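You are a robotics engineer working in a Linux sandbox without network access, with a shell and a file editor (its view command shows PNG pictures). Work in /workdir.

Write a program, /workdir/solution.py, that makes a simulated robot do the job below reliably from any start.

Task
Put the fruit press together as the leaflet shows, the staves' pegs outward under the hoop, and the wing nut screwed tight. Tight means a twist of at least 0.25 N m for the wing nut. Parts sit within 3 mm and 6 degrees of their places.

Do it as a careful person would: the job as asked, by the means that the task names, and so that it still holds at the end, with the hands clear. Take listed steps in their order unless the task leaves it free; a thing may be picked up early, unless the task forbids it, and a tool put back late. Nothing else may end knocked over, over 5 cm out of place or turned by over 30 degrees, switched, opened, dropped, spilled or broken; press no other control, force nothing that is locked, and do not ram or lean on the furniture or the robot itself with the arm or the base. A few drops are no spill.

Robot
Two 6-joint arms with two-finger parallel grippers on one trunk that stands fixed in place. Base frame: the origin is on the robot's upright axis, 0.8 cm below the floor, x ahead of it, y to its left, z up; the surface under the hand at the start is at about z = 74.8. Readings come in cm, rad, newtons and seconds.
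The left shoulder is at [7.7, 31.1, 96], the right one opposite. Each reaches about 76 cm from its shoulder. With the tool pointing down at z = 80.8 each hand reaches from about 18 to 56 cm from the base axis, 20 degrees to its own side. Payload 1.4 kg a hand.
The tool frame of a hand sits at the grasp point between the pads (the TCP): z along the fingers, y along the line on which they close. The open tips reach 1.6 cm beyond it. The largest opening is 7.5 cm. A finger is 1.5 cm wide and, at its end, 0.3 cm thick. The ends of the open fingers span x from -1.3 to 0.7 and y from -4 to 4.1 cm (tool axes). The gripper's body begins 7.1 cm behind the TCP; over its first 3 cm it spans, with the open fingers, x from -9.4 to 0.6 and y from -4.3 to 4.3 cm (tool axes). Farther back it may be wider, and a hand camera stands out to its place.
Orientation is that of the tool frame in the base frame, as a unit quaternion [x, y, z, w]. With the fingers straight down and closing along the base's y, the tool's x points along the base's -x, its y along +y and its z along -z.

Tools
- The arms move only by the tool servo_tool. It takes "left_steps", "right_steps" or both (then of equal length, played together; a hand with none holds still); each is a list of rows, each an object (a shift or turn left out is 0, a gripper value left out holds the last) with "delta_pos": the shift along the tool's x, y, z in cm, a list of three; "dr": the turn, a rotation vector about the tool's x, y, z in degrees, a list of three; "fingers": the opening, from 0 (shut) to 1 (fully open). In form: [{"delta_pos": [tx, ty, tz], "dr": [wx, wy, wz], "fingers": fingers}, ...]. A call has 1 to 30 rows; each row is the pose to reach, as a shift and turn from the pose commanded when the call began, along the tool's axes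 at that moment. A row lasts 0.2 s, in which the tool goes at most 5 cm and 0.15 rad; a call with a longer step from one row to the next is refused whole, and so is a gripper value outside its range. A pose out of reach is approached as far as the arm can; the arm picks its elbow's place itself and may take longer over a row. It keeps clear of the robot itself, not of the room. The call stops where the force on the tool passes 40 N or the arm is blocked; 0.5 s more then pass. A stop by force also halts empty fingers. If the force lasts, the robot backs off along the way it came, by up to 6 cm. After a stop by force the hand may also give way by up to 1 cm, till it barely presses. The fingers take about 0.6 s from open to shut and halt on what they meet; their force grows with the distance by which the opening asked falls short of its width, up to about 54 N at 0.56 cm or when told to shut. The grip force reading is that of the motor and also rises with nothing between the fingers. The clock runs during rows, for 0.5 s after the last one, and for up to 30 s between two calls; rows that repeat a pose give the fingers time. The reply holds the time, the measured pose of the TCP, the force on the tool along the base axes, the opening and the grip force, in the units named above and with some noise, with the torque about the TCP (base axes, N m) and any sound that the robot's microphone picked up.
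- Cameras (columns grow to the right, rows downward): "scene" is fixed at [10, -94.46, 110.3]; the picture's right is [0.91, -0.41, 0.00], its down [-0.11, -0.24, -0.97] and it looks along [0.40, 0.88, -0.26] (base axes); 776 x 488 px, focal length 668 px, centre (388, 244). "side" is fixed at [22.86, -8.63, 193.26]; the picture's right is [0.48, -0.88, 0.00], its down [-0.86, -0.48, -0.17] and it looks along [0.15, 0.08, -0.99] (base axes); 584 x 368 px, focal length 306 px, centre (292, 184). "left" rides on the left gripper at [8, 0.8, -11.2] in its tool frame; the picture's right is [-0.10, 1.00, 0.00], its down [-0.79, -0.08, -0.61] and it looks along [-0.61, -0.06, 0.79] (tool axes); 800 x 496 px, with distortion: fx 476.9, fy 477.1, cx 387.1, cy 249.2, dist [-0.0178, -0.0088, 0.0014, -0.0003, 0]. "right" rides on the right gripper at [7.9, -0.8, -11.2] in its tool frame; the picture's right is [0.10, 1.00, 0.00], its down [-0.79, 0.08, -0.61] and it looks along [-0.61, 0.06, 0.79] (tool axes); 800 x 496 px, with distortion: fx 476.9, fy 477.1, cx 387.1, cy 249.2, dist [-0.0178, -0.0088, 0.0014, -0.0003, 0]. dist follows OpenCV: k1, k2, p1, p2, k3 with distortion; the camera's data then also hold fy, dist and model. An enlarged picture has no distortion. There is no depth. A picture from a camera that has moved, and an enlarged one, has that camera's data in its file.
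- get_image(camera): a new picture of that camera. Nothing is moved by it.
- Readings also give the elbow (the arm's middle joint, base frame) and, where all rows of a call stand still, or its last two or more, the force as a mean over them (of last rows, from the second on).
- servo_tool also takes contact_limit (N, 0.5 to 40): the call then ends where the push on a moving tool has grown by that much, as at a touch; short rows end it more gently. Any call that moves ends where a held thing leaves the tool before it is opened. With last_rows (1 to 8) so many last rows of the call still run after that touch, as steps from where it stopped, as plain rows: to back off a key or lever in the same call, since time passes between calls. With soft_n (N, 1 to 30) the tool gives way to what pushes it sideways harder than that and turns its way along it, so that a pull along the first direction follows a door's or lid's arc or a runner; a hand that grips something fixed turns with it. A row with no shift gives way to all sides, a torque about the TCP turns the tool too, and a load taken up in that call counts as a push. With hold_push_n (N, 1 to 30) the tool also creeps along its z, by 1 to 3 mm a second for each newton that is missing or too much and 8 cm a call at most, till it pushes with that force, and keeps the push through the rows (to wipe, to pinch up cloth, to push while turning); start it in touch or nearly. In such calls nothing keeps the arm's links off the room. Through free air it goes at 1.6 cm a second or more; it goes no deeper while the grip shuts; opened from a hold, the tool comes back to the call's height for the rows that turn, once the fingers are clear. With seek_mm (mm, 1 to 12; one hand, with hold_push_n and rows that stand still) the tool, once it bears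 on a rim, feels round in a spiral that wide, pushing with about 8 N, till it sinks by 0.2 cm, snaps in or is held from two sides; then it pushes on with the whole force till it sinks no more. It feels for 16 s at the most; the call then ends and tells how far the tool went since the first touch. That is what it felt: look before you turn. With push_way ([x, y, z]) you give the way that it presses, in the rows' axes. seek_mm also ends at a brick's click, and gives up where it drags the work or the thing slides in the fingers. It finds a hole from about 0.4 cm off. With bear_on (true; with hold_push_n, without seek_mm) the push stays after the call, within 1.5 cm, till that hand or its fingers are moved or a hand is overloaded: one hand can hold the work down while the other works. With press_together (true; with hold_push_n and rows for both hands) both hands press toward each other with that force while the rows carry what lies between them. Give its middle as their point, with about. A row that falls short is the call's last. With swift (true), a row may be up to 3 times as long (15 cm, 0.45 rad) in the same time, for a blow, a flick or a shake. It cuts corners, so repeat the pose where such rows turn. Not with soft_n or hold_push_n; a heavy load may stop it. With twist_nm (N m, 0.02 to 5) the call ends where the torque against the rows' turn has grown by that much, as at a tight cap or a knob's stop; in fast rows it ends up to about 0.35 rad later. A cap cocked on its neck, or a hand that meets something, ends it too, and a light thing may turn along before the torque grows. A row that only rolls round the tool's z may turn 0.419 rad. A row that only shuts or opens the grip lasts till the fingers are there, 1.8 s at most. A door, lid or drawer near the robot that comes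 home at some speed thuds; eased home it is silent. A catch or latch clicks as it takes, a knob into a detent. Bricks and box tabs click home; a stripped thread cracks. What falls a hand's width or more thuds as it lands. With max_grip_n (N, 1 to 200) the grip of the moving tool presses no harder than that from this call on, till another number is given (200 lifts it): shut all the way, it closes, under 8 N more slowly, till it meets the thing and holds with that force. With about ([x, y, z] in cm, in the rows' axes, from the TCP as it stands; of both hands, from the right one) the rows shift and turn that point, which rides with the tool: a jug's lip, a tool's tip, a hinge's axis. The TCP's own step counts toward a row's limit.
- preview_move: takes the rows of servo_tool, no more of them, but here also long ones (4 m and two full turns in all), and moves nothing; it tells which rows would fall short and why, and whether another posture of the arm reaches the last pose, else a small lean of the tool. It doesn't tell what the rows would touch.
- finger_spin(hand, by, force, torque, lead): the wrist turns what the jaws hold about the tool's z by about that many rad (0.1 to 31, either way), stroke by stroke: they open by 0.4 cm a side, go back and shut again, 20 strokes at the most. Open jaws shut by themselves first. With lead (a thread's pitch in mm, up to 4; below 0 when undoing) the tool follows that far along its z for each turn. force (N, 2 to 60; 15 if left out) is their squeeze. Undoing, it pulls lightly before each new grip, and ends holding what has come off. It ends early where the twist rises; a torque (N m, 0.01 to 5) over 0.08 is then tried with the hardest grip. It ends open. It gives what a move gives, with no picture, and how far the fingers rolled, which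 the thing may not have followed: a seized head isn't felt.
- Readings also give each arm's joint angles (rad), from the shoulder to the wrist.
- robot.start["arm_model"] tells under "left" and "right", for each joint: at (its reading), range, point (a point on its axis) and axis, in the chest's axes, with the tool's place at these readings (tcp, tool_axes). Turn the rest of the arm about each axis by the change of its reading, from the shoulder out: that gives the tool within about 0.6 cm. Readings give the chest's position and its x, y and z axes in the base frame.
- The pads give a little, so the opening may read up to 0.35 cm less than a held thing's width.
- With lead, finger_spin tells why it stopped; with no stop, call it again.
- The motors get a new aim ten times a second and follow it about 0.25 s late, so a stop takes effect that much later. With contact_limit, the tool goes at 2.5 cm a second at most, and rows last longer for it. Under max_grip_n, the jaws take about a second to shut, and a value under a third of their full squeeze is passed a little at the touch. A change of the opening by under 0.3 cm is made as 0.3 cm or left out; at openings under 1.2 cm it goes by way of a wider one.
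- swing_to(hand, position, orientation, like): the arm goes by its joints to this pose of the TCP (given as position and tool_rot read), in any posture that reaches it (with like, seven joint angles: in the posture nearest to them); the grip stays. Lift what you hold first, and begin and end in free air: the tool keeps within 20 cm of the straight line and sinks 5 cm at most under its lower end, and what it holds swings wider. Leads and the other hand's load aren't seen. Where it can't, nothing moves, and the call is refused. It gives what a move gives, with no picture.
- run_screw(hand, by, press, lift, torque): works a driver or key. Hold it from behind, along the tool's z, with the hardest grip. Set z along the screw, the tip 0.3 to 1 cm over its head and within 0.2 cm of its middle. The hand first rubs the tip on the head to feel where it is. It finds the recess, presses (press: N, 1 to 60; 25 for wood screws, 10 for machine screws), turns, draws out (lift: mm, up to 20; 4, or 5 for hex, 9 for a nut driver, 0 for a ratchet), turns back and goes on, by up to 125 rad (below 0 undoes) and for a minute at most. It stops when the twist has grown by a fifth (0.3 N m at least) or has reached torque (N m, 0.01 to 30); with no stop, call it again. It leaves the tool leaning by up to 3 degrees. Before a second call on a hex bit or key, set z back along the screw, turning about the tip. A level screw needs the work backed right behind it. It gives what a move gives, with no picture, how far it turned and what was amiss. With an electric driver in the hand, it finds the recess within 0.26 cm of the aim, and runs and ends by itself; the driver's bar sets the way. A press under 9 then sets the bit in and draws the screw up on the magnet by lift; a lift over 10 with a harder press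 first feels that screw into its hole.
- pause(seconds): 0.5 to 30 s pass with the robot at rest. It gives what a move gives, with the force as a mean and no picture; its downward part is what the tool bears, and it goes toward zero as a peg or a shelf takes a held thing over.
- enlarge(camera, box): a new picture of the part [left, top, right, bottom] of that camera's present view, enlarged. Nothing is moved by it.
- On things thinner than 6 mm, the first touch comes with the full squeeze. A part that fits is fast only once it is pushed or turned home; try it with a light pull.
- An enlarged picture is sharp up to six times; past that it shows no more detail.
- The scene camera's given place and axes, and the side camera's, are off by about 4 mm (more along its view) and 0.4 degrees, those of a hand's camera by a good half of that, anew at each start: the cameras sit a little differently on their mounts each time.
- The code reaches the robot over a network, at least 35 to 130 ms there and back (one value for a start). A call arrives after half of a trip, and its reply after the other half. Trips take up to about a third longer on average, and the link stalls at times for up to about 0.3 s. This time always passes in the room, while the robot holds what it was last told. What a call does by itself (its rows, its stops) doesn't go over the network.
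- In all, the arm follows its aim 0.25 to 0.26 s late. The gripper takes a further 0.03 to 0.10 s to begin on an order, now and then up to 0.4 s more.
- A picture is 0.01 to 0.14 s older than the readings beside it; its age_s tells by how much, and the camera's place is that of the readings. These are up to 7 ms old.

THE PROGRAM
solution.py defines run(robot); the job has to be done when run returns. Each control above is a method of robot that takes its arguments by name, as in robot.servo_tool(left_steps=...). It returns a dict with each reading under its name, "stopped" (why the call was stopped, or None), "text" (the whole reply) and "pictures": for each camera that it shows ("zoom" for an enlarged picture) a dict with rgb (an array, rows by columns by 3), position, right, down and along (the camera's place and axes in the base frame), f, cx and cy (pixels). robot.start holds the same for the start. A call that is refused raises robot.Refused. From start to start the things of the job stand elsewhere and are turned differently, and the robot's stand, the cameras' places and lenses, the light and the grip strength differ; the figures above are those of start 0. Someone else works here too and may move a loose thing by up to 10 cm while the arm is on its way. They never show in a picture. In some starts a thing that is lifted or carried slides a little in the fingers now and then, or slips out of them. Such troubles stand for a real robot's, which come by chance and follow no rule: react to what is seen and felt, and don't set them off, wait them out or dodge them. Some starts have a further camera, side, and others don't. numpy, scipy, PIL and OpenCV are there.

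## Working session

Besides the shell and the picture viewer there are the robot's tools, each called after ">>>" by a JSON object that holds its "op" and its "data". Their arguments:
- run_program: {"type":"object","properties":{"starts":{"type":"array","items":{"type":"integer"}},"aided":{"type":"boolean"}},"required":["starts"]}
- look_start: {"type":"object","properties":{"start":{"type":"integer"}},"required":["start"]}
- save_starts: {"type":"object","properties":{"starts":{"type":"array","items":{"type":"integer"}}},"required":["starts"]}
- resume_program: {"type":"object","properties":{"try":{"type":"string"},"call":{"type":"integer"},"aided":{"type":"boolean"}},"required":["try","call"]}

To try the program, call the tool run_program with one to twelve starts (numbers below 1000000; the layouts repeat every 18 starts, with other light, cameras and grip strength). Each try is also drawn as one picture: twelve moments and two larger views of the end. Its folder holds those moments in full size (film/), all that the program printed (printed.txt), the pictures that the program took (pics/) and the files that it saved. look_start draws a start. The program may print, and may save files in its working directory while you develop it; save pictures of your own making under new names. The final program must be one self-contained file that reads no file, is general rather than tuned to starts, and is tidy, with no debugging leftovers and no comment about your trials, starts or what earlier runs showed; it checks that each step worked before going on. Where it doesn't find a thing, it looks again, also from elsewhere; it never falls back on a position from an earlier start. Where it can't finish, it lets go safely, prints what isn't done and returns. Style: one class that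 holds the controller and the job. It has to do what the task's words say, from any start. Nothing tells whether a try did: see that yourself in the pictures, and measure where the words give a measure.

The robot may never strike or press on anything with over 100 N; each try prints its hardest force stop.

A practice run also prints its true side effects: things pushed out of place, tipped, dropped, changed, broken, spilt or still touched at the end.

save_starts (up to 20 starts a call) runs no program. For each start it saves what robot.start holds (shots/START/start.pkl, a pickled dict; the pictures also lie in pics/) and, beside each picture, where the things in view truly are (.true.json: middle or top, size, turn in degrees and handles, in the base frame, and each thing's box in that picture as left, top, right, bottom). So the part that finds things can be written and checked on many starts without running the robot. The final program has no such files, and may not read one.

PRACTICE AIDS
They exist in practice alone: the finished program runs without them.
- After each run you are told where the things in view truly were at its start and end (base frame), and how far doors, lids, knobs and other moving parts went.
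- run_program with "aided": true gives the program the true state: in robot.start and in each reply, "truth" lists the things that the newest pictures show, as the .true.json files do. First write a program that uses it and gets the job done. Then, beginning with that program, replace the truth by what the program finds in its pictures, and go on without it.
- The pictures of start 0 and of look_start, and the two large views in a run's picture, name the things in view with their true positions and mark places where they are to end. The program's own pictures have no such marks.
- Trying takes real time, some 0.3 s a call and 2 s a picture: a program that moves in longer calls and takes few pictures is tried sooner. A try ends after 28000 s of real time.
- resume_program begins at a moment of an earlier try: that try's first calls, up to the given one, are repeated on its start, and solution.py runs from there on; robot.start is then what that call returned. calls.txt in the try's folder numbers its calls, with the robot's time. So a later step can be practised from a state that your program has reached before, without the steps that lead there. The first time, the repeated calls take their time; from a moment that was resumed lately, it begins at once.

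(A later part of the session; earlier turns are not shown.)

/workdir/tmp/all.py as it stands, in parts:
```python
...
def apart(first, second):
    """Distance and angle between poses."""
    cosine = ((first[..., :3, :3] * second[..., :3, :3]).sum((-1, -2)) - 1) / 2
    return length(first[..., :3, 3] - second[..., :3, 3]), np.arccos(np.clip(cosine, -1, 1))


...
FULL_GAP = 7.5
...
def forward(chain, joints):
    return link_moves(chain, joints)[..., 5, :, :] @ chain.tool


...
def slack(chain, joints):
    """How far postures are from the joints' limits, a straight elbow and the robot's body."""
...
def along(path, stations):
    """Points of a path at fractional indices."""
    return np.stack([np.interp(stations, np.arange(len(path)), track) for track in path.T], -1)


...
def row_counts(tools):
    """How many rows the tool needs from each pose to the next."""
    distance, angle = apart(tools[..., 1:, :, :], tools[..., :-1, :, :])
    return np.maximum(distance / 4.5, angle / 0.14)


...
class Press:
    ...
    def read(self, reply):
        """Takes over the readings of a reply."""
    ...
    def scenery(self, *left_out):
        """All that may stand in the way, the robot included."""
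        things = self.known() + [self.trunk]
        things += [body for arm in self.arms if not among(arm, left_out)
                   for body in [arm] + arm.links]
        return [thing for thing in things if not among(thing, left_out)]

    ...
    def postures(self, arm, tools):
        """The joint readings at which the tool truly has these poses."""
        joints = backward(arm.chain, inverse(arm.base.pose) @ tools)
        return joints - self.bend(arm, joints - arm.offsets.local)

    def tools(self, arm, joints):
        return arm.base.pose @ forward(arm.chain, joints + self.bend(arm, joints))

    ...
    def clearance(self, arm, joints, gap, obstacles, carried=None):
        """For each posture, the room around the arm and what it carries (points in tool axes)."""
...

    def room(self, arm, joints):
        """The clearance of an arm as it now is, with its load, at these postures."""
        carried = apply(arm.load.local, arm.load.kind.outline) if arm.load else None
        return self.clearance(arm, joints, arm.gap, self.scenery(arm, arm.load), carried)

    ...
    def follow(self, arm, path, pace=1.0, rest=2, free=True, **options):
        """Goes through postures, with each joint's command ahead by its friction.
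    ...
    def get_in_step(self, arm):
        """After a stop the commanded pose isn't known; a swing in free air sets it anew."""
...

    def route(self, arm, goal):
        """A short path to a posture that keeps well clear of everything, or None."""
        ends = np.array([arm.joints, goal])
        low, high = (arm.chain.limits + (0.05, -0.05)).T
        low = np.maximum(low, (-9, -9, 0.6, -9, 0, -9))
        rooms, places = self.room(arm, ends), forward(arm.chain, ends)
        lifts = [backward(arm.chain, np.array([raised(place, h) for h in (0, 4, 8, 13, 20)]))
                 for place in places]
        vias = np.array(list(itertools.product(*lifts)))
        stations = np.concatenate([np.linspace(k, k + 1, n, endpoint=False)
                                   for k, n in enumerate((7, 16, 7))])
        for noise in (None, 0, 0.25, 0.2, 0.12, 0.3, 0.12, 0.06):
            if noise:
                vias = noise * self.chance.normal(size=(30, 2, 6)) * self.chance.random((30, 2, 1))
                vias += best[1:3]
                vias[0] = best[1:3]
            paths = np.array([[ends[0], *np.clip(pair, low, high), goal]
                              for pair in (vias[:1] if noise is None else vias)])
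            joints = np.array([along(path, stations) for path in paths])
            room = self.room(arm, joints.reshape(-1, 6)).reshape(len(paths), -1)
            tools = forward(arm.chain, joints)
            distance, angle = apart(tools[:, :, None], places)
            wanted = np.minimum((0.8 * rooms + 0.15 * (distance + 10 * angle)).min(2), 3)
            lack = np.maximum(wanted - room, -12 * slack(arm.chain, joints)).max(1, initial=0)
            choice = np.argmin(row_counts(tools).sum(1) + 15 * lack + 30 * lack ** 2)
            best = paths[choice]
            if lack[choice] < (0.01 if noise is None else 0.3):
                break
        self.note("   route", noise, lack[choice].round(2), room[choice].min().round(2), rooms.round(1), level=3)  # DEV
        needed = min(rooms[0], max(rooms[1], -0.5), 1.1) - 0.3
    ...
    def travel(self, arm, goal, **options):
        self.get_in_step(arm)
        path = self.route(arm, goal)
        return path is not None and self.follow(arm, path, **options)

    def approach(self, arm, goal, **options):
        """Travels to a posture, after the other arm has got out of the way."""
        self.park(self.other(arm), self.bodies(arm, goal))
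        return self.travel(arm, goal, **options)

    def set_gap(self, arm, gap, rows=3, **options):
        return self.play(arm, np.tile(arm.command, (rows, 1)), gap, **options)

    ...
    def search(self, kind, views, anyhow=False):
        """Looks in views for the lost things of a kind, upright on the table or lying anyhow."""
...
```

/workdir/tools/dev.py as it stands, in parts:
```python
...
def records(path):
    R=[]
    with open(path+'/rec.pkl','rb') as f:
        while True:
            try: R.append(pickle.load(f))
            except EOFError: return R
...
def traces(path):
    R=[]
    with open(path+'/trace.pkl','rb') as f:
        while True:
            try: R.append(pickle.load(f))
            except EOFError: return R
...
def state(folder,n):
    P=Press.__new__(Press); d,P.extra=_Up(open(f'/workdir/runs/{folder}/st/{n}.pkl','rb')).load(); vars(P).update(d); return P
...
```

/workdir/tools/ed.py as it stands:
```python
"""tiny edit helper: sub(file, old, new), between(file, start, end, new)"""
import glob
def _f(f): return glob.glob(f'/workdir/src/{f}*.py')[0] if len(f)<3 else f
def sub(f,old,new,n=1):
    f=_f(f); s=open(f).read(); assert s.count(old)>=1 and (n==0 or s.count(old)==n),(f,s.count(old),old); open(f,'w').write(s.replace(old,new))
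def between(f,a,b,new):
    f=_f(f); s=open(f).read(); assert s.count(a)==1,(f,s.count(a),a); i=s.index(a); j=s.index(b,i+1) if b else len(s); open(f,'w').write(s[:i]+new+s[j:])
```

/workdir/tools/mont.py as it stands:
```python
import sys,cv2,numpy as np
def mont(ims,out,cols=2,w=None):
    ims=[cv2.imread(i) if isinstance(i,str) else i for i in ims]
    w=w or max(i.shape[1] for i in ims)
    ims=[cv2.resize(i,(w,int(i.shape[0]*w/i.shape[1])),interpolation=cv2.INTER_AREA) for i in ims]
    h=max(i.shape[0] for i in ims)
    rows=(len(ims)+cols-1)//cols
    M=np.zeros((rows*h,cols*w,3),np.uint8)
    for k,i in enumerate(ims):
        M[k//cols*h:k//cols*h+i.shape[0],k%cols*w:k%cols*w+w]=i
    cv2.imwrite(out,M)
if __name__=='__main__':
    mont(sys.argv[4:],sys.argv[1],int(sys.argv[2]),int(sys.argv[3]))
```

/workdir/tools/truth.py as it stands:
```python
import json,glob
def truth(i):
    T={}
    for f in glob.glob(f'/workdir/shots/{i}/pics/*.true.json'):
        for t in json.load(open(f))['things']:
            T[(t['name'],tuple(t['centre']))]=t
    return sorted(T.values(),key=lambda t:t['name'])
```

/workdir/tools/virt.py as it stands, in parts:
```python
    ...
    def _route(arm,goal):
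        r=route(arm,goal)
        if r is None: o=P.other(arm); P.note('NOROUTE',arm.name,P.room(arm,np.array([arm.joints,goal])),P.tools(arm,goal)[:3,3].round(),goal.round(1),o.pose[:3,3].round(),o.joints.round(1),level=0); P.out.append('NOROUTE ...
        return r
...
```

```bash
cd /workdir; awk -F'[][|]' '$3>=112 && $3<=140' runs/058_start249/log.txt | cut -c1-190; cat > tmp/a.py <<'EOF'
from dev import *
R=records('runs/058_start249')
for i in list(range(118,131))+list(range(295,304)):
    n,k,r=R[i]
    if n=='servo_tool': h='left' if 'left_steps' in k else 'right'; print(i,h,len(k[h+'_steps']),r['t'],r[h+'_position'],r[h+'_joint angles'],r['left_contact_force'],r['right_contact_force'],r[h+'_width'],r['stopped'])
print(R[121][2]['text'])
EOF
./py tmp/a.py; python3 tools/mont.py tmp/a.jpg 2 800 runs/058_start249/dbg/{135,136,203,204}.jpg
```

```text
[203|112|132]    follow left [-8. 10.  3.  1.  4.  2.] [ -8. -23.  15. -20.  14. -13.] [-0.13  0.42 -0.47]
[203|113|132]    fits [('pan', 0.77, 0.13)]
[203|113|133]   watch stave [[0.83, 0.51]]
[203|113|133]   in hand [-0.04 -0.01  0.12  0.01  0.33 -0.1 ]
[205|114|133]    follow left [ -2.   3. -11.  14.  -1.  -3.] [  8.  27.  14. -20. -13. -14.] [-0.04  0.1   0.19]
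[207|115|133]    follow left [-1. -5. -2.  8.  2.  0.] [  8.  27.  14. -20.  -6.  14.] [-0.06  0.07  0.27]
[212|118|133]    follow left [-2. 14.  4. -3. -1. -1.] [  1. -25. -19.  21.  -2.  -0.] [-0.16  0.07 -0.68]
[212|119|133]    fits [('pan', 0.78, 0.15)]
[212|119|134]   watch stave [[0.87, 0.74]]
[212|119|134]   peg 0.29 -0.01 1.3
[212|119|134]    route 0.3 0.04 1.81 [1.8 1.1]
[221|121|134]    follow left [-49. -38. -30. -77.  82.  -2.] [  8.  27.  14. -20. -13.  14.] [4.27 2.47 4.89]
[221|122|134]    fits [('lea', 0.45, 0.3), ('dri', 0.28, 0.12), ('dis', 0.15, 0.23), ('pan', 0.74, 0.02)]
[221|122|135]   watch pan [[0.74, 0.02]]
[226|123|135]    follow left [-49. -37. -11. -75.  86.  14.] [ 10.  29.   4. -18.  -5.  15.] [3.99 2.59 4.  ]
[226|123|135]    settle [4.05 2.67 4.09] 10.3
[228|124|135]    follow left [-49. -35. -11. -80.  83.  13.] [ 12.  31.   0.  21. -15. -14.] [4.   2.55 3.98]
[228|124|135]    settle [4.05 2.64 4.07] 10.3
[231|125|135]    follow left [-49. -35. -11. -80.  85.  12.] [ 14.  33.  -2.  23. -17. -16.] [4.   2.54 3.98]
[231|125|135]    settle [4.05 2.63 4.07] 10.4
[234|126|135]    follow left [-48. -35. -11. -79.  85.  12.] [ 16.  35.  -1.  25. -19. -18.] [4.   2.53 3.98]
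[235|127|135]   gripped 0.0 1.2 42.6
[240|129|135]    follow left [-42.   5.  -3. -16.  74.  -9.] [ 18. -27. -20.  27. -21. -20.] [2.25 3.01 0.13]
[240|129|135] MISSED pan
[240|130|135]    fits [('dri', 0.14, 0.3), ('dis', 0.23, 0.32), ('lea', 0.37, 0.25), ('pan', 0.75, 0.2)]
[240|130|136]   watch pan [[0.75, 0.2]]
[240|130|136] LOOK FOR disc [ 65. -30.   0.] 3
[240|130|136] swing left
[241|131|136]    route 0 0.0 0.28 [0.3 5.9]
[248|133|136]    follow left [ -3.  18.  -2.  11. -21.   1.] [ -9.  37.  16. -16. -22.   8.] [ 0.15  0.27 -0.09]
[248|133|136]    route None 0.0 4.8 [4.8 4.8]
[251|134|136]    follow right [-0. -5. 10. -4. -9. -2.] [  7.  22. -18. -19.  12.  17.] [-0.08  0.15 -0.06]
[251|135|136]    fits [('pan', 0.7, 0.45), ('lea', 0.48, 0.17)]
[251|135|137]    route None 0.0 4.82 [4.8 4.8]
[255|136|137]    follow right [ 4. 14. -2.  2.  4.  1.] [ -7. -25.  16. -19. -12.  17.] [ 0.01  0.1  -0.52]
[255|137|137]    fits [('pan', 0.82, 0.27)]
[255|137|138]    route None 0.0 4.81 [4.8 4.8]
[261|139|138]    follow right [ 7. -8.  8. -4.  2.  4.] [  7.  23. -20.  18. -13.  17.] [-0.04  0.36  0.21]
[261|140|138]    fits [('win', 0.21, 0.43), ('hal', 0.12, 0.41), ('dri', 0.39, 0.4), ('bee', 0.31, 0.38), ('hal', 0.41, 0.15)]
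118 left 8 212.6 [47.19, 25.97, 86.65] [0.098, 0.876, 0.0, 1.037, 1.295, 1.588, 0.072] [0.0, 0.5, -3.3] [0.6, 1.4, -2.8] 3.42 None
120 left 20 218.5 [69.22, 23.15, 117.07] [0.201, 0.55, 0.0, 1.091, -0.01, 1.904, -0.099] [0.0, -0.6, 1.8] [1.4, 0.5, -3.2] 7.5 None
121 left 14 221.9 [59.44, 1.43, 87.69] [0.489, 0.73, 0.0, 1.679, -0.419, 1.538, -0.093] [1.5, 8.6, 8.4] [-0.1, 0.6, -2.9] 7.43 None
123 left 19 226.5 [59.09, 0.38, 82.26] [0.51, 0.86, 0.0, 1.672, -0.518, 1.557, -0.063] [-1.8, 10.3, 8.7] [1.5, 0.9, -1.3] 3.55 None
124 left 9 228.9 [59.1, 0.35, 82.24] [0.51, 0.862, 0.0, 1.672, -0.522, 1.555, -0.066] [-0.8, 9.5, 8.3] [0.3, 0.9, -1.7] 3.55 None
125 left 10 231.4 [59.1, 0.34, 82.24] [0.51, 0.862, 0.0, 1.672, -0.522, 1.555, -0.066] [-0.8, 9.0, 8.2] [0.6, 0.1, -2.8] 3.55 None
126 left 10 234.0 [59.1, 0.33, 82.24] [0.51, 0.862, 0.0, 1.672, -0.522, 1.555, -0.066] [-0.3, 9.9, 8.4] [1.2, 1.0, -3.0] 3.55 None
127 left 3 235.8 [58.13, -0.98, 81.64] [0.531, 0.873, 0.0, 1.672, -0.518, 1.534, -0.072] [-1.1, 8.1, 7.7] [0.9, 0.4, -3.1] 0.0 None
128 left 3 237.2 [58.87, 0.23, 81.66] [0.513, 0.873, 0.0, 1.672, -0.522, 1.552, -0.073] [0.7, 10.3, 6.5] [0.6, 0.8, -2.4] 2.62 None
129 left 12 240.2 [57.29, 0.86, 82.94] [0.515, 0.791, 0.0, 1.672, -0.34, 1.545, -0.089] [3.2, 7.4, -2.1] [1.2, 0.2, -2.5] 2.64 None
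296 right 13 507.6 [32.29, -15.17, 82.36] [0.642, 0.251, 0.0, 2.201, 0.595, 1.55, -1.307] [0.6, 1.3, -2.0] [-0.9, 0.1, 2.8] 7.5 None
298 right 8 510.0 [32.7, -15.22, 77.74] [0.644, 0.386, 0.0, 2.262, 0.391, 1.569, -1.311] [0.4, 0.6, -3.0] [-1.0, 0.3, 3.2] 3.5 None
299 right 5 511.6 [32.93, -14.72, 78.09] [0.642, 0.38, 0.0, 2.244, 0.403, 1.55, -1.311] [-0.3, 0.7, -3.4] [-1.4, 0.1, -1.9] 3.5 None
300 right 6 513.4 [32.6, -14.94, 77.8] [0.644, 0.386, 0.0, 2.253, 0.4, 1.552, -1.304] [-0.2, 0.4, -2.5] [-0.8, 0.7, 3.3] 3.5 None
301 right 3 514.8 [32.54, -14.98, 77.76] [0.644, 0.386, 0.0, 2.255, 0.4, 1.553, -1.304] [-0.5, 1.2, -2.7] [0.4, 0.8, 2.3] 0.0 None
302 right 3 516.6 [32.53, -15.03, 77.75] [0.644, 0.386, 0.0, 2.257, 0.4, 1.555, -1.304] [-0.3, -0.8, -2.3] [1.0, 1.2, 2.5] 3.71 None
303 right 9 519.0 [32.99, -14.78, 82.85] [0.642, 0.246, 0.0, 2.187, 0.585, 1.555, -1.309] [0.6, 0.5, -2.6] [0.4, 1.2, -3.7] 3.71 None
t: 221.9
left_position: [59.44, 1.43, 87.69]
left_tool_rot: [0.249, 0.801, -0.121, 0.531]
left_contact_force: [1.5, 8.6, 8.4]
left_mean force: [1.75, 7.66, 8.46]
left_moment: [-0.19, 0.27, -0.29]
left_width: 7.43
left_grasp_force: 0.1
left_joint angles: [0.489, 0.73, 0.0, 1.679, -0.419, 1.538, -0.093]
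left_elbow: [23.3, 20.81, 115.69]
right_position: [37.76, -40.39, 106.67]
right_tool_rot: [-0.598, 0.708, 0.06, 0.37]
right_contact_force: [-0.1, 0.6, -2.9]
right_mean force: [1.25, 0.7, -2.68]
right_moment: [-0.08, 0.02, -0.06]
right_width: 3.4
right_grasp_force: 0.0
right_joint angles: [-0.572, 0.056, 0.0, 1.504, 1.45, 0.812, -1.923]
right_elbow: [8.88, -31.9, 122.39]
left joints allow a turn about the tool's z of: [1.92, -2.094]
chest position: [-0.01, 0.01, 95.99]
chest axes: [[1.0, 0.0, 0.0001], [0.0, 1.0, -0.0002], [-0.0001, 0.0002, 1.0]]
```

View /workdir/tmp/a.jpg

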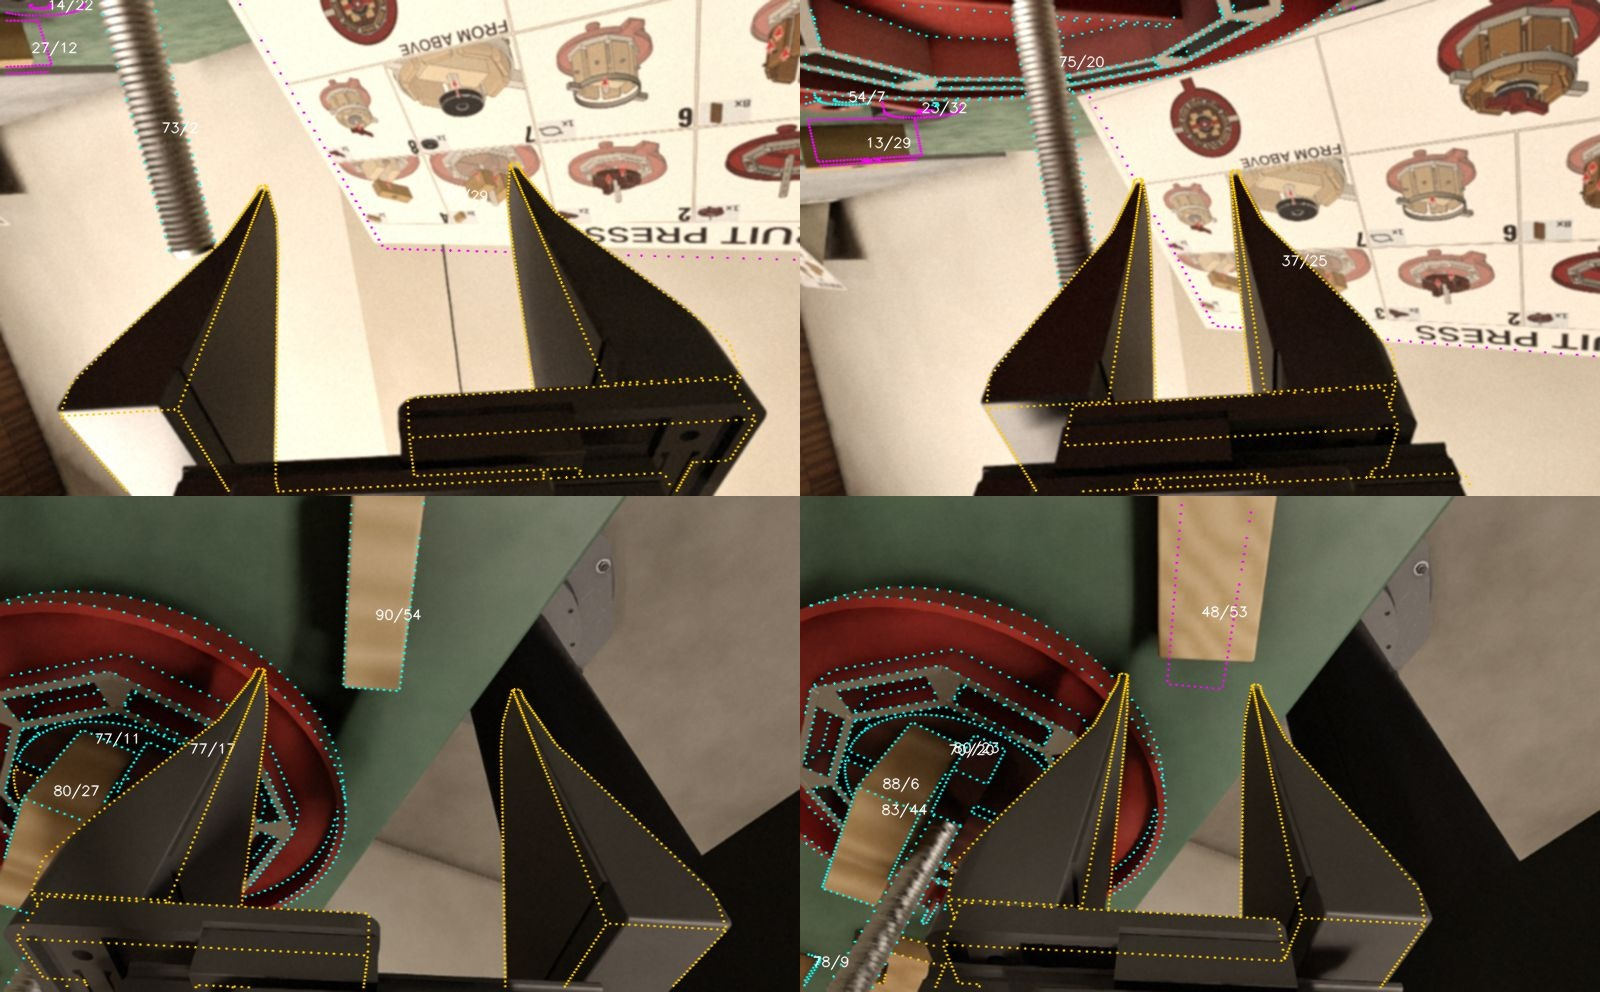

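```bash
cd /workdir; for s in 235 242; do grep -B14 "MISSED pan" runs/054_start$s/log.txt | grep -v fits | cut -c1-150; done; ls runs/058_start249/st | head; cat > tmp/a.py <<'EOF'
from dev import *
T=traces('runs/058_start249')
n=sorted(int(os.path.basename(f)[:-4]) for f in glob.glob('runs/058_start249/st/*'))
print(n[:8])
import re
txt=open('runs/058_start249/log.txt').read()
P=state('058_start249',re.search(r'CHECKPOINT after survey (\d+)',txt).group(1))
arm=P.arms[0]
for t in T:
    if 215<t['t']<222:
        c=t['chunk']; print(t['t'],P.clearance(arm,c,7.5,[P.pan]).round(1)); print(P.clearance(arm,c,3.4,[P.pan]).round(1)); print(P.tools(arm,c)[:,:3,3].round(0).tolist())
EOF
./py tmp/a.py
```

```text
[208|120|126]   peg 0.2 -0.3 1.49
[208|120|126]    route 0.25 0.0 2.29 [2.3 1.1]
[216|122|126]    follow right [-52. -43. -13. -70.  55.  -0.] [  3.  26.  14.  20.  17. -14.] [ 3.43 -2.75  3.54]
[216|123|127]   watch pan [[0.64, 0.04]]
[220|124|127]    follow right [-42. -22.  -2. -50.  42.   4.] [  5.  28.  16. -18.  -2.  16.] [ 2.43 -2.22  1.8 ]
[220|124|127]    settle [ 2.41 -2.2   1.78] 6.0
[222|125|127]    follow right [-40. -22.  -0. -49.  44.   0.] [  7.  30.   7.  22.  -9. -14.] [ 2.34 -2.17  1.73]
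[222|125|127]    settle [ 2.39 -2.21  1.76] 6.1
[224|126|127]    follow right [-40. -22.  -1. -49.  42.  -2.] [  9.  32.  -6.  24. -11. -13.] [ 2.35 -2.14  1.73]
[224|126|127]    settle [ 2.39 -2.18  1.76] 6.0
[226|127|127]    follow right [-40. -21.  -1. -50.  41.  -1.] [ 11.  34.   2.  26. -13.  15.] [ 2.33 -2.12  1.71]
[228|128|127]   gripped 0.0 1.2 39.3
[232|130|127]    follow right [-25.  22.   5.  -5.  84.  -3.] [ 13. -28. -21.  28. -15.  11.] [ 0.94 -2.38 -1.53]
[232|130|127] MISSED pan
[219|128|142]   watch beech block [[0.9, 0.94]]
[219|128|142]    route 0.25 0.23 2.28 [2.9 1.7]
[226|130|142]    follow right [-54.  -4. -12. -18.  57. -20.] [  7.  25.  12. -15. -13. -12.] [ 2.97 -2.53  0.77]
[226|131|143]   watch pan [[0.71, 0.24]]
[229|132|143]    follow right [-39. -21.  -4. -40.  47.  -3.] [  9.  26.  14. -13.  -2.  15.] [ 2.68 -1.56  1.66]
[229|132|143]    settle [ 2.68 -1.57  1.69] 5.8
[231|133|143]    follow right [-39. -21.  -3. -40.  44.  -1.] [ 11.  28.  13.  19. -15.  15.] [ 2.59 -1.54  1.64]
[231|133|143]    settle [ 2.65 -1.57  1.67] 5.8
[233|134|143]    follow right [-39. -20.  -4. -38.  42.   0.] [ 13.  30.  10.  21. -17.  15.] [ 2.57 -1.51  1.61]
[233|134|143]    settle [ 2.62 -1.54  1.64] 5.6
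[235|135|143]    follow right [-38. -21.  -4. -38.  43.   0.] [ 15.  32.  14.  23. -19.  13.] [ 2.55 -1.49  1.64]
[237|136|143]   gripped 0.0 1.2 44.7
[241|138|143]    follow right [-22.  18.  -1.  12.  82. -19.] [ 17. -29. -20.  25. -21.  -8.] [ 1.37 -2.04 -1.28]
[241|138|143] MISSED pan
1076.pkl
1079.pkl
142.pkl
169.pkl
256.pkl
321.pkl
401.pkl
428.pkl
717.pkl
756.pkl
[89, 142, 169, 256, 321, 401, 428, 717]
218.5 [15.2 18.5 18.5 18.5 18.5 18.5 18.5 18.5 18.5 18.5 18.5 18.5 18.5 18.5 18.5 18.5 18.5 18.5 18.5 18.5]
[15.3 18.5 18.5 18.5 18.5 18.5 18.5 18.5 18.5 18.5 18.5 18.5 18.5 18.5 18.5 18.5 18.5 18.5 18.5 18.5]
[[48.0, 26.0, 17.0], [50.0, 28.0, 21.0], [50.0, 30.0, 25.0], [51.0, 32.0, 29.0], [50.0, 33.0, 33.0], [51.0, 35.0, 36.0], [53.0, 35.0, 36.0], [55.0, 35.0, 38.0], [58.0, 35.0, 39.0], [60.0, 35.0, 41.0], [61.0, 35.0, 43.0], [63.0, 34.0, 46.0], [64.0, 34.0, 49.0], [64.0, 33.0, 52.0], [64.0, 33.0, 55.0], [64.0, 32.0, 57.0], [66.0, 31.0, 53.0], [67.0, 28.0, 50.0], [68.0, 25.0, 47.0], [69.0, 22.0, 43.0]]
221.9 [18.5 18.5 18.5 18.5 18.5 16.8  9.8  1.5 -0.4  1.9  2.9  2.4  2.4  2.4]
[18.5 18.5 18.5 18.5 18.5 16.8  9.8  3.1  0.2 -0.1  0.8  0.3  0.3  0.3]
[[69.0, 19.0, 40.0], [69.0, 16.0, 36.0], [68.0, 14.0, 33.0], [67.0, 11.0, 30.0], [66.0, 9.0, 26.0], [64.0, 6.0, 23.0], [62.0, 4.0, 19.0], [60.0, 2.0, 16.0], [58.0, 0.0, 13.0], [55.0, -1.0, 10.0], [54.0, -2.0, 9.0], [53.0, -2.0, 8.0], [53.0, -2.0, 8.0], [53.0, -2.0, 8.0]]
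```

```bash
cd /workdir; grep -n "def arm_balls" -B22 -A22 src/e_arm.py; grep -n "def along" -A32 src/*.py | cut -c1-130; grep -n "self.route\|self.room(\|self.travel(\|self.approach(" src/*.py | cut -c1-170; cat virt_all
```

```text
126-               box((-0.6, FINGER_FRONT), (-side * (inner + 2), side * (3.39 - inner)),
127-                   (-7.1, -6.35), BLACK)]
128-    return make_shape(solids, 0.12)
129-
130-
131-def finger_balls():
132-    """Balls (x, y, z, radius) that fill a finger whose pad is at y = 0."""
133-    balls = []
134-    for z in (1.5, 1.1, 0.6, 0, -0.7, -1.5, -2.4, -3.5, -4.7, -6):
135-        back, thick = (np.interp(z, FINGER[:, 0], FINGER[:, k]) for k in (1, 2))
136-        radius = thick / 2 + 0.03
137-        count = int((FINGER_FRONT - back) / (thick + 0.5)) + 2
138-        balls += [(x, radius, z, radius)
139-                  for x in np.linspace(back + 0.7 * radius, FINGER_FRONT - 0.7 * radius, count)]
140-    return np.array(balls)
141-
142-
143-FINGER_BALLS = finger_balls()
144-PALM_BALLS = [(x, y, -8.2, 1.7) for x in (-8.2, -4.4, -0.6) for y in (-3.2, -1.1, 1.1, 3.2)]
145-PALM_BALLS += [(x, 0, -7.2, 1) for x in np.linspace(-8.5, -0.3, 7)]
146-
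147-
148:def arm_balls(chain, joints, gap, carried):
149-    """Middles and radii of balls that fill an arm, in the chest's axes, for a list of postures."""
150-    finger = FINGER_BALLS + (0, gap / 2, 0, 0)
151-    hand = np.vstack([finger, finger * (1, -1, 1, 1), PALM_BALLS])
152-    if carried is not None:
153-        hand = np.vstack([hand, np.pad(carried, ((0, 0), (0, 1)))])
154-    groups = [(5, apply(chain.tool, hand[:, :3]), hand[:, 3])]
155-    for link, start, end, radius in chain.rods[1:]:
156-        count = int(length(end - start) / radius) + 2
157-        groups.append((link, np.linspace(start, end, count), np.full(count, radius)))
158-    moves = link_moves(chain, joints).swapaxes(-1, -2)
159-    middles = [points @ moves[:, link, :3, :3] + moves[:, link, 3:, :3]
160-               for link, points, _ in groups]
161-    return np.concatenate(middles, 1), np.concatenate([radii for _, _, radii in groups])
162-
163-
164-def along(path, stations):
165-    """Points of a path at fractional indices."""
166-    return np.stack([np.interp(stations, np.arange(len(path)), track) for track in path.T], -1)
167-
168-
169-def straight(frames):
170-    """Poses on straight lines through frames, without the first."""
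src/e_arm.py:164:def along(path, stations):
src/e_arm.py-165-    """Points of a path at fractional indices."""
src/e_arm.py-166-    return np.stack([np.interp(stations, np.arange(len(path)), track) for track in path.T], -1)
src/e_arm.py-167-
src/e_arm.py-168-
src/e_arm.py-169-def straight(frames):
src/e_arm.py-170-    """Poses on straight lines through frames, without the first."""
src/e_arm.py-171-    poses = []
src/e_arm.py-172-    for start, end in zip(frames, frames[1:]):
src/e_arm.py-173-        step = difference(end, start)
src/e_arm.py-174-        count = int(length(step[:3]) / 1.5 + length(step[3:]) / 0.15) + 1
src/e_arm.py-175-        poses += [nudged(start, step * (k + 1) / count) for k in range(count)]
src/e_arm.py-176-    return np.array(poses)
src/e_arm.py-177-
src/e_arm.py-178-
src/e_arm.py-179-def row_counts(tools):
src/e_arm.py-180-    """How many rows the tool needs from each pose to the next."""
src/e_arm.py-181-    distance, angle = apart(tools[..., 1:, :, :], tools[..., :-1, :, :])
src/e_arm.py-182-    return np.maximum(distance / 4.5, angle / 0.14)
src/e_arm.py-183-
src/e_arm.py-184-
src/e_arm.py-185-def paced(chain, commands, pace, rest):
src/e_arm.py-186-    """Rows along commands that speed up to pace, slow down and then rest."""
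src/e_arm.py-187-    gone = np.r_[0, np.cumsum(row_counts(forward(chain, commands)) + 1e-9)]
src/e_arm.py-188-    speeds = [1]
src/e_arm.py-189-    while pace * sum(speeds) < gone[-1] or len(speeds) < 2:
src/e_arm.py-190-        ramp = np.arange(1, len(speeds) + 2)
src/e_arm.py-191-        speeds = np.minimum(np.minimum(ramp / 1.5, (ramp[::-1] - 0.5) / 3), 1)
src/e_arm.py-192-    times = np.r_[np.cumsum(speeds) / sum(speeds), np.ones(rest)] * gone[-1]
src/e_arm.py-193-    return along(commands, np.interp(times, gone, np.arange(len(gone))))
src/e_arm.py-194-
src/e_arm.py-195-
src/e_arm.py-196-# ---------------------------------------------------------------- the job
src/g_motion.py:110:        rooms, places = self.room(arm, ends), forward(arm.chain, ends)
src/g_motion.py:124:            room = self.room(arm, joints.reshape(-1, 6)).reshape(len(paths), -1)
src/g_motion.py:139:        path = self.route(arm, goal)
src/g_motion.py:145:        return self.travel(arm, goal, **options)
src/g_motion.py:179:        return len(joints) and any(self.travel(arm, goal, **options)
src/g_motion.py:180:                                   for goal in joints[self.room(arm, joints) > 3][:3])
src/j_hands.py:56:        if not self.approach(arm, hover, gap=FULL_GAP):
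src/j_hands.py:132:            arrived = self.approach(arm, self.postures(arm, carry.site[0] @ inverse(thing.local)))
src/j_hands.py:181:        if not self.approach(arm, path[0], gap=FULL_GAP):
src/j_hands.py:271:                if room > 0 and self.approach(arm, self.postures(arm, site[0] @ grips.tools[0])):
#!/bin/bash
F=($(ls /workdir/tmp/fd_*.pkl | sed 's/.*fd_//; s/.pkl//')); n=$((${#F[@]}/2))
./py exp/t_virt.py ${F[@]:0:$n} > tmp/o1.txt 2>&1 & ./py exp/t_virt.py ${F[@]:$n} > tmp/o2.txt 2>&1; wait; cat tmp/o1.txt tmp/o2.txt | cut -c1-420
```

```bash
cd /workdir; cat src/i_plan.py | cut -c1-160; cat tools/virt.py | cut -c1-200 | head -70; cat exp/t_virt.py | cut -c1-220
```

```text
    # ------------------------------------------------------------ planning a carry

    def reach_costs(self, arm, sites, grips):
        """For each site (a part's last poses on its way there) and grip, how awkward that is."""
        low = np.einsum("sj,gjc->sgc", sites[:, -1, 2], grips.tools @ HAND_CORNERS.T).min(2)
        slant = 1 + sites[:, -1, 2] @ grips.tools[:, :, 2].T
        liked = 0.36 if grips is PAN.grips else 0
        costs = grips.costs + 4 * np.abs(slant - liked)
        costs[(low <= 0) | (slant >= 1.05)] = np.inf
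        for frames in (inverse(arm.base.pose) @ sites).swapaxes(0, 1):
            site, grip = np.nonzero(np.isfinite(costs))
            joints = backward(arm.chain, frames[site] @ grips.tools[grip]) - arm.offsets.local
            room = slack(arm.chain, joints)
            strain = 7 * np.maximum(0.18 - room, 0) + joints ** 2 @ (0.17, 0, 0, 0, 0, 0.05)
            costs[site, grip] += np.where(room > 0.05, strain, np.inf)
        return costs

    def openings(self, arm, thing, site, tools, gap, obstacles):
        """For grips of a part at a site, the jaws' best opening and the room that it leaves."""
        part = SimpleNamespace(kind=thing.kind, pose=site[-1])
        empty = np.array([drawn_back(site[-1] @ tools, distance) for distance in (0, 1.5, HOVER)])
        empty, laden = (self.postures(arm, frames).reshape(-1, 6)
                        for frames in (empty, site[:, None] @ tools))
        carrying = self.clearance(arm, laden, gap - 0.2, obstacles).reshape(-1, len(tools)).min(0)
        gaps = np.minimum(gap + np.array([0.7, 1.3, 2.4]), FULL_GAP)
        rooms = np.array([self.clearance(arm, empty, opening, obstacles + [part])
                          .reshape(-1, len(tools)).min(0) for opening in gaps])
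        best = (rooms + 0.03 * gaps[:, None]).argmax(0)
        return gaps[best], np.minimum(rooms.max(0), carrying)

    def crowding(self, arm, thing, site, reachable, obstacles):
        """For the grips that are in reach at a site, the cost of what stands in their way."""
        grips, costs = thing.kind.grips, np.zeros(len(reachable))
        for gap in set(grips.gaps[reachable]):
            chosen = reachable & (grips.gaps == gap)
            room = self.openings(arm, thing, site, grips.tools[chosen], gap, obstacles)[1]
            costs[chosen] = np.where(room > 0.1, 4 * np.maximum(0.9 - room, 0) ** 2, np.inf)
        return costs

    def free_sites(self, thing, keep_off=(), rests=None):
        """Sites on the table where a part can be put down for a while, the roomiest first."""
        kind, sites = thing.kind, []
        cells = 3 * np.argwhere(self.table[::3, ::3, None] > 1 + kind.size)
        spots = (CORNER + CELL * cells) * (1, 1, 0)
        room = self.table[cell_of(spots)[:2]]
        for other in [*self.scenery(thing, *self.arms), *keep_off]:
            for height in (0.5, 3):
                points = apply(inverse(other.pose), spots + height * UP)
                room = np.minimum(room, distance_to(other.kind.blocks, points))
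        near, far = np.sort([length(spots - self.foot(arm)) for arm in self.arms], 0)
        aside = np.maximum(np.abs(spots[:, 1] - self.middle[1]) - 38, 0)
        handy, shared = 20 - 0.15 * np.abs(near - 33) - 0.3 * aside, 70 - 0.6 * far
        for k, rest in enumerate(rests or (kind.rests[:1] if upright(thing) else kind.rests)):
            spare = room - length(apply(rest, kind.outline)[:, :2]).max()
            for liking, count in ((handy, 5 if k else 15), (shared, 2 if k else 5)):
                worth = (np.minimum(spare, 6) + liking) * (spare > 1.5) * (near < 50 + kind.size)
                for _ in range(count):
                    if worth.any():
                        spot = spots[worth.argmax()]
                        worth *= np.interp(length(spots - spot), (5.9, 6, 40), (0, 0.88, 1))
                        sites += [over(pose(spot) @ turn(angle) @ rest) for angle in circle(12)]
        return sites

    def plan(self, thing, goals, stops, *left_out):
        """The first carry of the cheapest way to one of the goals, perhaps by some stops."""
        if not goals:
            return SimpleNamespace(cost=np.inf)
        grips = thing.kind.grips
        starts = [over(thing.pose @ twin) for twin in thing.kind.twins]
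        obstacles = self.scenery(thing, *left_out, *self.arms)
        sites = np.array(starts + goals + stops)
        costs = np.stack([self.reach_costs(arm, sites, grips) for arm in self.arms], 1)
        for hand, arm in enumerate(self.arms):
            far = length(np.array(goals)[:, -1, :3, 3] - self.foot(arm))
            if np.ptp(far) < 13:
                costs[len(starts):len(starts + goals), hand] += 0.5 * (far.max() - far)[:, None]
        costs += 2 * thing.fumbled * self.chance.random(costs.shape[1:])
        checked = set()
        while len(checked) < 160:
            total, steps = cheapest_chain(costs.reshape(len(sites), -1), len(starts), len(goals))
            steps = [(site, *divmod(choice, len(grips.gaps))) for site, choice in steps]
            unchecked = {step[:2] for step in steps} - checked
            if not unchecked:
                break
            for site, hand in unchecked:
                extra = self.crowding(self.arms[hand], thing, sites[site],
                                      np.isfinite(costs[site, hand]), obstacles)
                extra[np.isfinite(extra)] *= site < len(starts + goals)
                costs[site, hand] += extra
            checked |= unchecked
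        if unchecked or not steps:
            return SimpleNamespace(cost=np.inf)
        (start, hand, grip), (end, _, _) = steps[:2]
        text = [(self.arms[h].name[0], sites[s][-1][:2, 3].round(0).tolist(), round(np.arccos(-(sites[s][-1] @ grips.tools[g])[2, 2].clip(-1, 1)) / DEG), float(
        return SimpleNamespace(arm=self.arms[hand], thing=thing, twin=thing.kind.twins[start],
                               text=text,  # DEV
                               grip=grips.tools[grip], gap=grips.gaps[grip], site=sites[end],
                               goal=end - len(starts) if len(steps) == 2 else None, cost=total)

    def best_carry(self, things, goals):
        """The carry that best gets one of some parts toward one of the goals."""
        carries = [self.plan(thing, goals, []) for thing in things]
        for thing in things:
            if min(carry.cost for carry in carries) > 2.5 * CARRY_COST:
                carries.append(self.plan(thing, goals, self.free_sites(thing)))
        carry = min(carries, key=lambda carry: carry.cost)
        if np.isinf(carry.cost):
            return None
        self.note("plan", carry.thing.kind.name, round(carry.cost, 1), carry.text)  # DEV
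        return carry
"""a kinematic stand-in for the robot"""
from dev import *
def virtual(P):
    e=SPOTS[0,P.table[cell_of(P.middle)[0]]>-1,1]; P.space=P.middle+FIRST_SPACE; P.space[0,1:]=min(P.space[0,1],*e),-.4; P.space[1,1]=max(P.space[1,1],*e); P.moves=0; P.out=[]
    for a in P.arms: a.kind.blocks=HAND_BLOCKS
    for t in P.things: t.peg=1; t.unseen=0; t.leeway=.72; t.mended=0
    def follow(arm,path,gap=None,**k):
        if gap is not None: arm.gap=gap
        path=np.vstack([arm.joints,path]); fine=along(path,np.linspace(0,len(path)-1,max(30,len(path))))
        s=slack(arm.chain,fine).min()
        if s<0.0: P.out.append('SLACK%.2f(%s)'%(s,sys._getframe(1).f_code.co_name+'<'+sys._getframe(2).f_code.co_name))
        o=P.other(arm); sp=P.space; P.space=sp+[[-99],[99]]; c=P.clearance(arm,fine,arm.gap,[o]+o.links).min(); P.space=sp
        if c<1.5: P.note('CLOSE',c,arm.name,P.tools(arm,path[-1])[:3,3].round(),path[-1].round(1),o.pose[:3,3].round(),o.joints.round(1),level=0)
        if c<1.5: P.out.append('OTHER%.1f(%s)'%(c,sys._getframe(1).f_code.co_name+'<'+sys._getframe(2).f_code.co_name))
        arm.joints=arm.command=path[-1]; P.refresh(); P.moves+=1; return True
    P.follow=follow
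    take=P.take
    def _take(c):
        P.carry=c; r=take(c); P.out.append('%s%s%s'%(c.arm.name[0].upper(),c.thing.kind.name[:2],'%d'%c.cost if r else '!FAIL')); return r
    P.take=_take
    def set_gap(arm,gap,*a,**k): arm.gap=P.carry.gap-.1 if gap==0 else gap; return True
    P.set_gap=set_gap; P.relax=lambda a:None; P.watch=lambda *a,**k:True
    route=P.route
    def _route(arm,goal):
        r=route(arm,goal)
        if r is None: o=P.other(arm); P.note('NOROUTE',arm.name,P.room(arm,np.array([arm.joints,goal])),P.tools(arm,goal)[:3,3].round(),goal.round(1),o.pose[:3,3].round(),o.joints.round(1),level=0); P
        return r
    P.route=_route
    release=P.release
    def _release(c,parent):
        P.bring(c.arm,raised(c.thing.pose,.33)[None]); release(c,parent)
    P.release=_release
    def drag(c,place):
        P.bring(c.arm,pose(place,P.pan.pose[:3,:3])[None]); P.attach(P.pan,None,P.pan.pose,SHIFT); c.arm.load=None; c.arm.gap=4
        P.follow(c.arm, P.line(c.arm, raised(c.arm.pose, HOVER))); P.out.append('pan@%d,%d'%tuple(place[:2]))
    P.drag=drag
    def again(t): t.lost=False; P.out.append('NUDGED')
    P.find_again=again
    return P
def fixed(f):
    P,views=found(f); L=int(f.split('start')[1])
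    if L!=49:
        for t,s in zip(P.of_kind(STAVE),[t for t in true_things(P,L) if t.kind is STAVE]): t.local=s.pose; t.lost=False
    P.refresh(); return virtual(P)
def job(P):
    P.draw_pan_near()
    P.build_up()
    nut=P.of_kind(NUT)[0]
    for _ in range(5):
        c=P.deliver([nut],[P.site_of(s,P.pan.pose) for s in NUT_SEATS])
        if c: break
    P.insert(c,NUT_SEATS[c.goal]); P.bring(c.arm,P.on_spindle(nut,[.4,.8])); P.release(c,P.pan)
    for _ in range(3):
        c=P.next_stroke(nut); P.take(c); P.out[-1]+='/%.1f'%c.angle; P.bring(c.arm,P.on_spindle(nut,np.linspace(0,c.angle,14),-.33)); P.release(c,P.pan)

def pool():
    f='/workdir/tmp/pool.pkl'
    if not os.path.exists(f):
        D={}
        for p in sorted(glob.glob('/workdir/tmp/fd_*.pkl')):
            P=fixed(p.split('fd_')[1][:-4]); o=origin(P)
            for t in P.known():
                gap=min(distance_to(u.kind.blocks,apply(inverse(u.pose)@t.pose,t.kind.outline)).min() for u in P.known() if u is not t)
                D.setdefault(t.kind.name,[]).append((*(t.pose[:2,3]-o),gap,P.table[cell_of(t.pose[:3,3])[:2]]))
        pickle.dump(D,open(f,'wb'))
    return pickle.load(open(f,'rb'))
def origin(P): return np.array([SPOTS[P.table[:,cell_of(P.middle)[1]]>0,0,0].min(),P.pan.pose[1,3]])
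def scrambled(seed):
    F=sorted(glob.glob('/workdir/tmp/fd_*.pkl')); P=fixed(F[seed%len(F)].split('fd_')[1][:-4]); D=pool(); r=np.random.default_rng(seed); o=origin(P)
    parts=[t for t in P.things if t.kind.mass]
from virt import *
import traceback
VERB[0]=int(os.environ.get('V',-1))
for f in sys.argv[1:]:
    P=scrambled(int(f)) if f.isdigit() else fixed(f); t=time.time(); p0=P.pan.pose[:2,3].round()
    try: job(P)
    except Stuck as e: P.out.append('STUCK '+str(e))
    except Exception: traceback.print_exc()
    print('S'+f if f.isdigit() else 'L%d'%(int(f.split('start')[1])%18),p0,'%ds'%(time.time()-t),' '.join(P.out),flush=True)
```

```bash
cd /workdir; cp -r src old/src_c12a; cat > tmp/e.py <<'EOF'
from ed import *
sub('/workdir/tools/virt.py',"        s=slack(arm.chain,fine).min()\n","""        s=slack(arm.chain,fine).min()
        if sys._getframe(1).f_code.co_name=='travel':
            r=P.room(arm,along(path,np.linspace(0,len(path)-1,150))); P.rows=getattr(P,'rows',0)+row_counts(forward(arm.chain,fine)).sum()
            if r.min()<0.25: P.out.append('TIGHT%.1f/%.1f/%.1f'%(r[0],r.min(),r[-1]))
""")
sub('/workdir/tools/virt.py',"""    def _route(arm,goal):
        r=route(arm,goal)""","""    def _route(arm,goal,*a):
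        r=route(arm,goal,*a)""")
sub('/workdir/exp/t_virt.py',"'%ds'%(time.time()-t),","'%ds'%(time.time()-t),'rows %d'%P.rows,")
EOF
./py tmp/e.py; ./virt_all > /dev/null; cat > tools/vs.py <<'EOF'
import re
for l in open('/workdir/tmp/o1.txt').read().splitlines()+open('/workdir/tmp/o2.txt').read().splitlines():
    print(' '.join(w for w in l.split() if not re.fullmatch(r'[LR][a-z]{2}-?\d+(/[\d.]+)?',w))[:260])
EOF
python3 tools/vs.py
```

```text
L1 [54. -8.] 44s rows 707 pan@43,-12 NUDGED NUDGED
L6 [35. 0.] 36s rows 765 pan@34,-4
L10 [34. -4.] 29s rows 655
L4 [41. -5.] 36s rows 705 pan@36,-7 TIGHT3.6/-0.0/-0.0 TIGHT1.7/0.0/0.0
L0 [45. -1.] 55s rows 929 pan@40,-13 NUDGED
L2 [ 45. -11.] 41s rows 624 pan@38,-8
L3 [49. 5.] 35s rows 713 pan@38,11
L5 [49. -8.] 34s rows 636 pan@42,-10 SLACK-0.03(release<_release) SLACK-0.03(travel<approach)
L8 [47. 1.] 38s rows 628 pan@38,-3
L9 [50. -8.] 46s rows 718 pan@37,-7
L11 [47. -7.] 38s rows 714 pan@36,-4 NUDGED TIGHT6.2/-1.3/-1.3 TIGHT0.2/0.2/2.2
L13 [48. 4.] 49s rows 913 pan@36,-6
L14 [40. 5.] 42s rows 895 pan@35,-1
L15 [55. -2.] 43s rows 824 pan@38,-3
L16 [51. -6.] 40s rows 758 pan@41,-14 NUDGED
L17 [50. 16.] 41s rows 692 pan@39,15 TIGHT0.1/0.1/3.4 NUDGED NUDGED NUDGED
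```

```bash
cd /workdir; cat > tmp/e.py <<'EOF'
from ed import *
sub('e','''def paced(chain, commands, pace, rest):
    """Rows along commands that speed up to pace, slow down and then rest."""
    gone = np.r_[0, np.cumsum(row_counts(forward(chain, commands)) + 1e-9)]
    speeds = [1]
    while pace * sum(speeds) < gone[-1] or len(speeds) < 2:
''','''def part_way(chain, path, shares):
    """The postures of a path at which the tool has done these shares of its way."""
    gone = np.r_[0, np.cumsum(row_counts(forward(chain, path)) + 1e-9)]
    return along(path, np.interp(shares * gone[-1], gone, np.arange(len(gone))))


def paced(chain, commands, pace, rest):
    """Rows along commands that speed up to pace, slow down and then rest."""
    speeds, rows = [1], row_counts(forward(chain, commands)).sum()
    while pace * sum(speeds) < rows or len(speeds) < 2:
''')
sub('e','''    times = np.r_[np.cumsum(speeds) / sum(speeds), np.ones(rest)] * gone[-1]
    return along(commands, np.interp(times, gone, np.arange(len(gone))))
''','''    return part_way(chain, commands, np.r_[np.cumsum(speeds) / sum(speeds), np.ones(rest)])
''')
sub('g','''    def room(self, arm, joints):
        """The clearance of an arm as it now is, with its load, at these postures."""
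''','''    def room(self, arm, joints, gap=None):
        """The clearance of an arm with its load at these postures."""
''')
sub('g','return self.clearance(arm, joints, arm.gap, self.scenery(arm, arm.load), carried)','return self.clearance(arm, joints, gap or arm.gap, self.scenery(arm, arm.load), carried)')
sub('g','''    def route(self, arm, goal):
        """A short path to a posture that keeps well clear of everything, or None."""
        ends = np.array([arm.joints, goal])
''','''    def route(self, arm, goal, gap):
        """A short path to a posture and a gap of the jaws that keeps well clear of all, or None."""
        def room_along(joints):
            return np.hstack([self.room(arm, half.reshape(-1, 6), jaws).reshape(len(half), -1)
                              for half, jaws in zip(np.split(joints, 2, 1), (arm.gap, gap))])

        ends = np.array([arm.joints, goal])
''')
sub('g','rooms, places = self.room(arm, ends), forward','rooms, places = room_along(ends[None])[0], forward')
sub('g','''        stations = np.concatenate([np.linspace(k, k + 1, n, endpoint=False)
                                   for k, n in enumerate((7, 16, 7))])
''','''        shares = np.sin(np.linspace(0.1, np.pi / 2 - 0.1, 32)) ** 2
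''')
sub('g','''            joints = np.array([along(path, stations) for path in paths])
            room = self.room(arm, joints.reshape(-1, 6)).reshape(len(paths), -1)
            tools = forward(arm.chain, joints)
''','''            joints = np.array([part_way(arm.chain, path, shares) for path in paths])
            room, tools = room_along(joints), forward(arm.chain, joints)
''')
sub('g','''        self.get_in_step(arm)
        path = self.route(arm, goal)
        return path is not None and self.follow(arm, path, **options)
''','''        """Goes to a posture through free air. Tells whether the arm has got there."""
        self.get_in_step(arm)
        path = self.route(arm, goal, options.get("gap"))
        done = path is not None and self.follow(arm, path, **options)
        return done and (arm.in_step or apart(arm.pose, self.tools(arm, goal))[0] < 2)
''')
sub('g','''    def set_gap(self''','''    def draw_near(self, arm, goal, least_gap):
        """Approaches with the jaws as far out of the camera's view as there is room."""
        def room(gap):
            return min(self.clearance(arm, goal[None], gap, self.scenery(*self.arms))[0], 0.6)

        return self.approach(arm, goal, gap=max(np.linspace(FULL_GAP, least_gap, 4), key=room))

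    def set_gap(self''')
sub('j','''        if not self.approach(arm, hover, gap=FULL_GAP):''','''        if not self.draw_near(arm, hover, min(carry.gap + 1, FULL_GAP)):''')
sub('j','''        if not self.approach(arm, path[0], gap=FULL_GAP):''','''        if not self.draw_near(arm, path[0], 1.5):''')
EOF
./py tmp/e.py; ./virt_all > /dev/null;  python3 tools/vs.py
```

```text
L1 [54. -8.] 43s rows 703 pan@43,-12 NUDGED NUDGED
L6 [35. 0.] 37s rows 768 pan@34,-4
L10 [34. -4.] 33s rows 654
L4 [41. -5.] 40s rows 710 pan@36,-7
L0 [45. -1.] 59s rows 923 pan@40,-13 NUDGED
L2 [ 45. -11.] 43s rows 619 pan@38,-8
L3 [49. 5.] 37s rows 717 pan@38,11
L5 [49. -8.] 33s rows 638 pan@42,-10 SLACK-0.03(release<_release) SLACK-0.03(travel<approach)
L8 [47. 1.] 37s rows 655 pan@38,-3
L9 [50. -8.] 46s rows 716 pan@37,-7
L11 [47. -7.] 43s rows 715 pan@36,-4 NUDGED TIGHT6.2/0.2/0.2 TIGHT0.2/0.2/2.2
L13 [48. 4.] 52s rows 914 pan@36,-6
L14 [40. 5.] 45s rows 888 pan@35,-1
L15 [55. -2.] 44s rows 834 pan@38,-3
L16 [51. -6.] 42s rows 756 pan@41,-14 NUDGED
L17 [50. 16.] 41s rows 698 pan@39,15 TIGHT0.1/0.1/3.4 NUDGED NUDGED NUDGED
```

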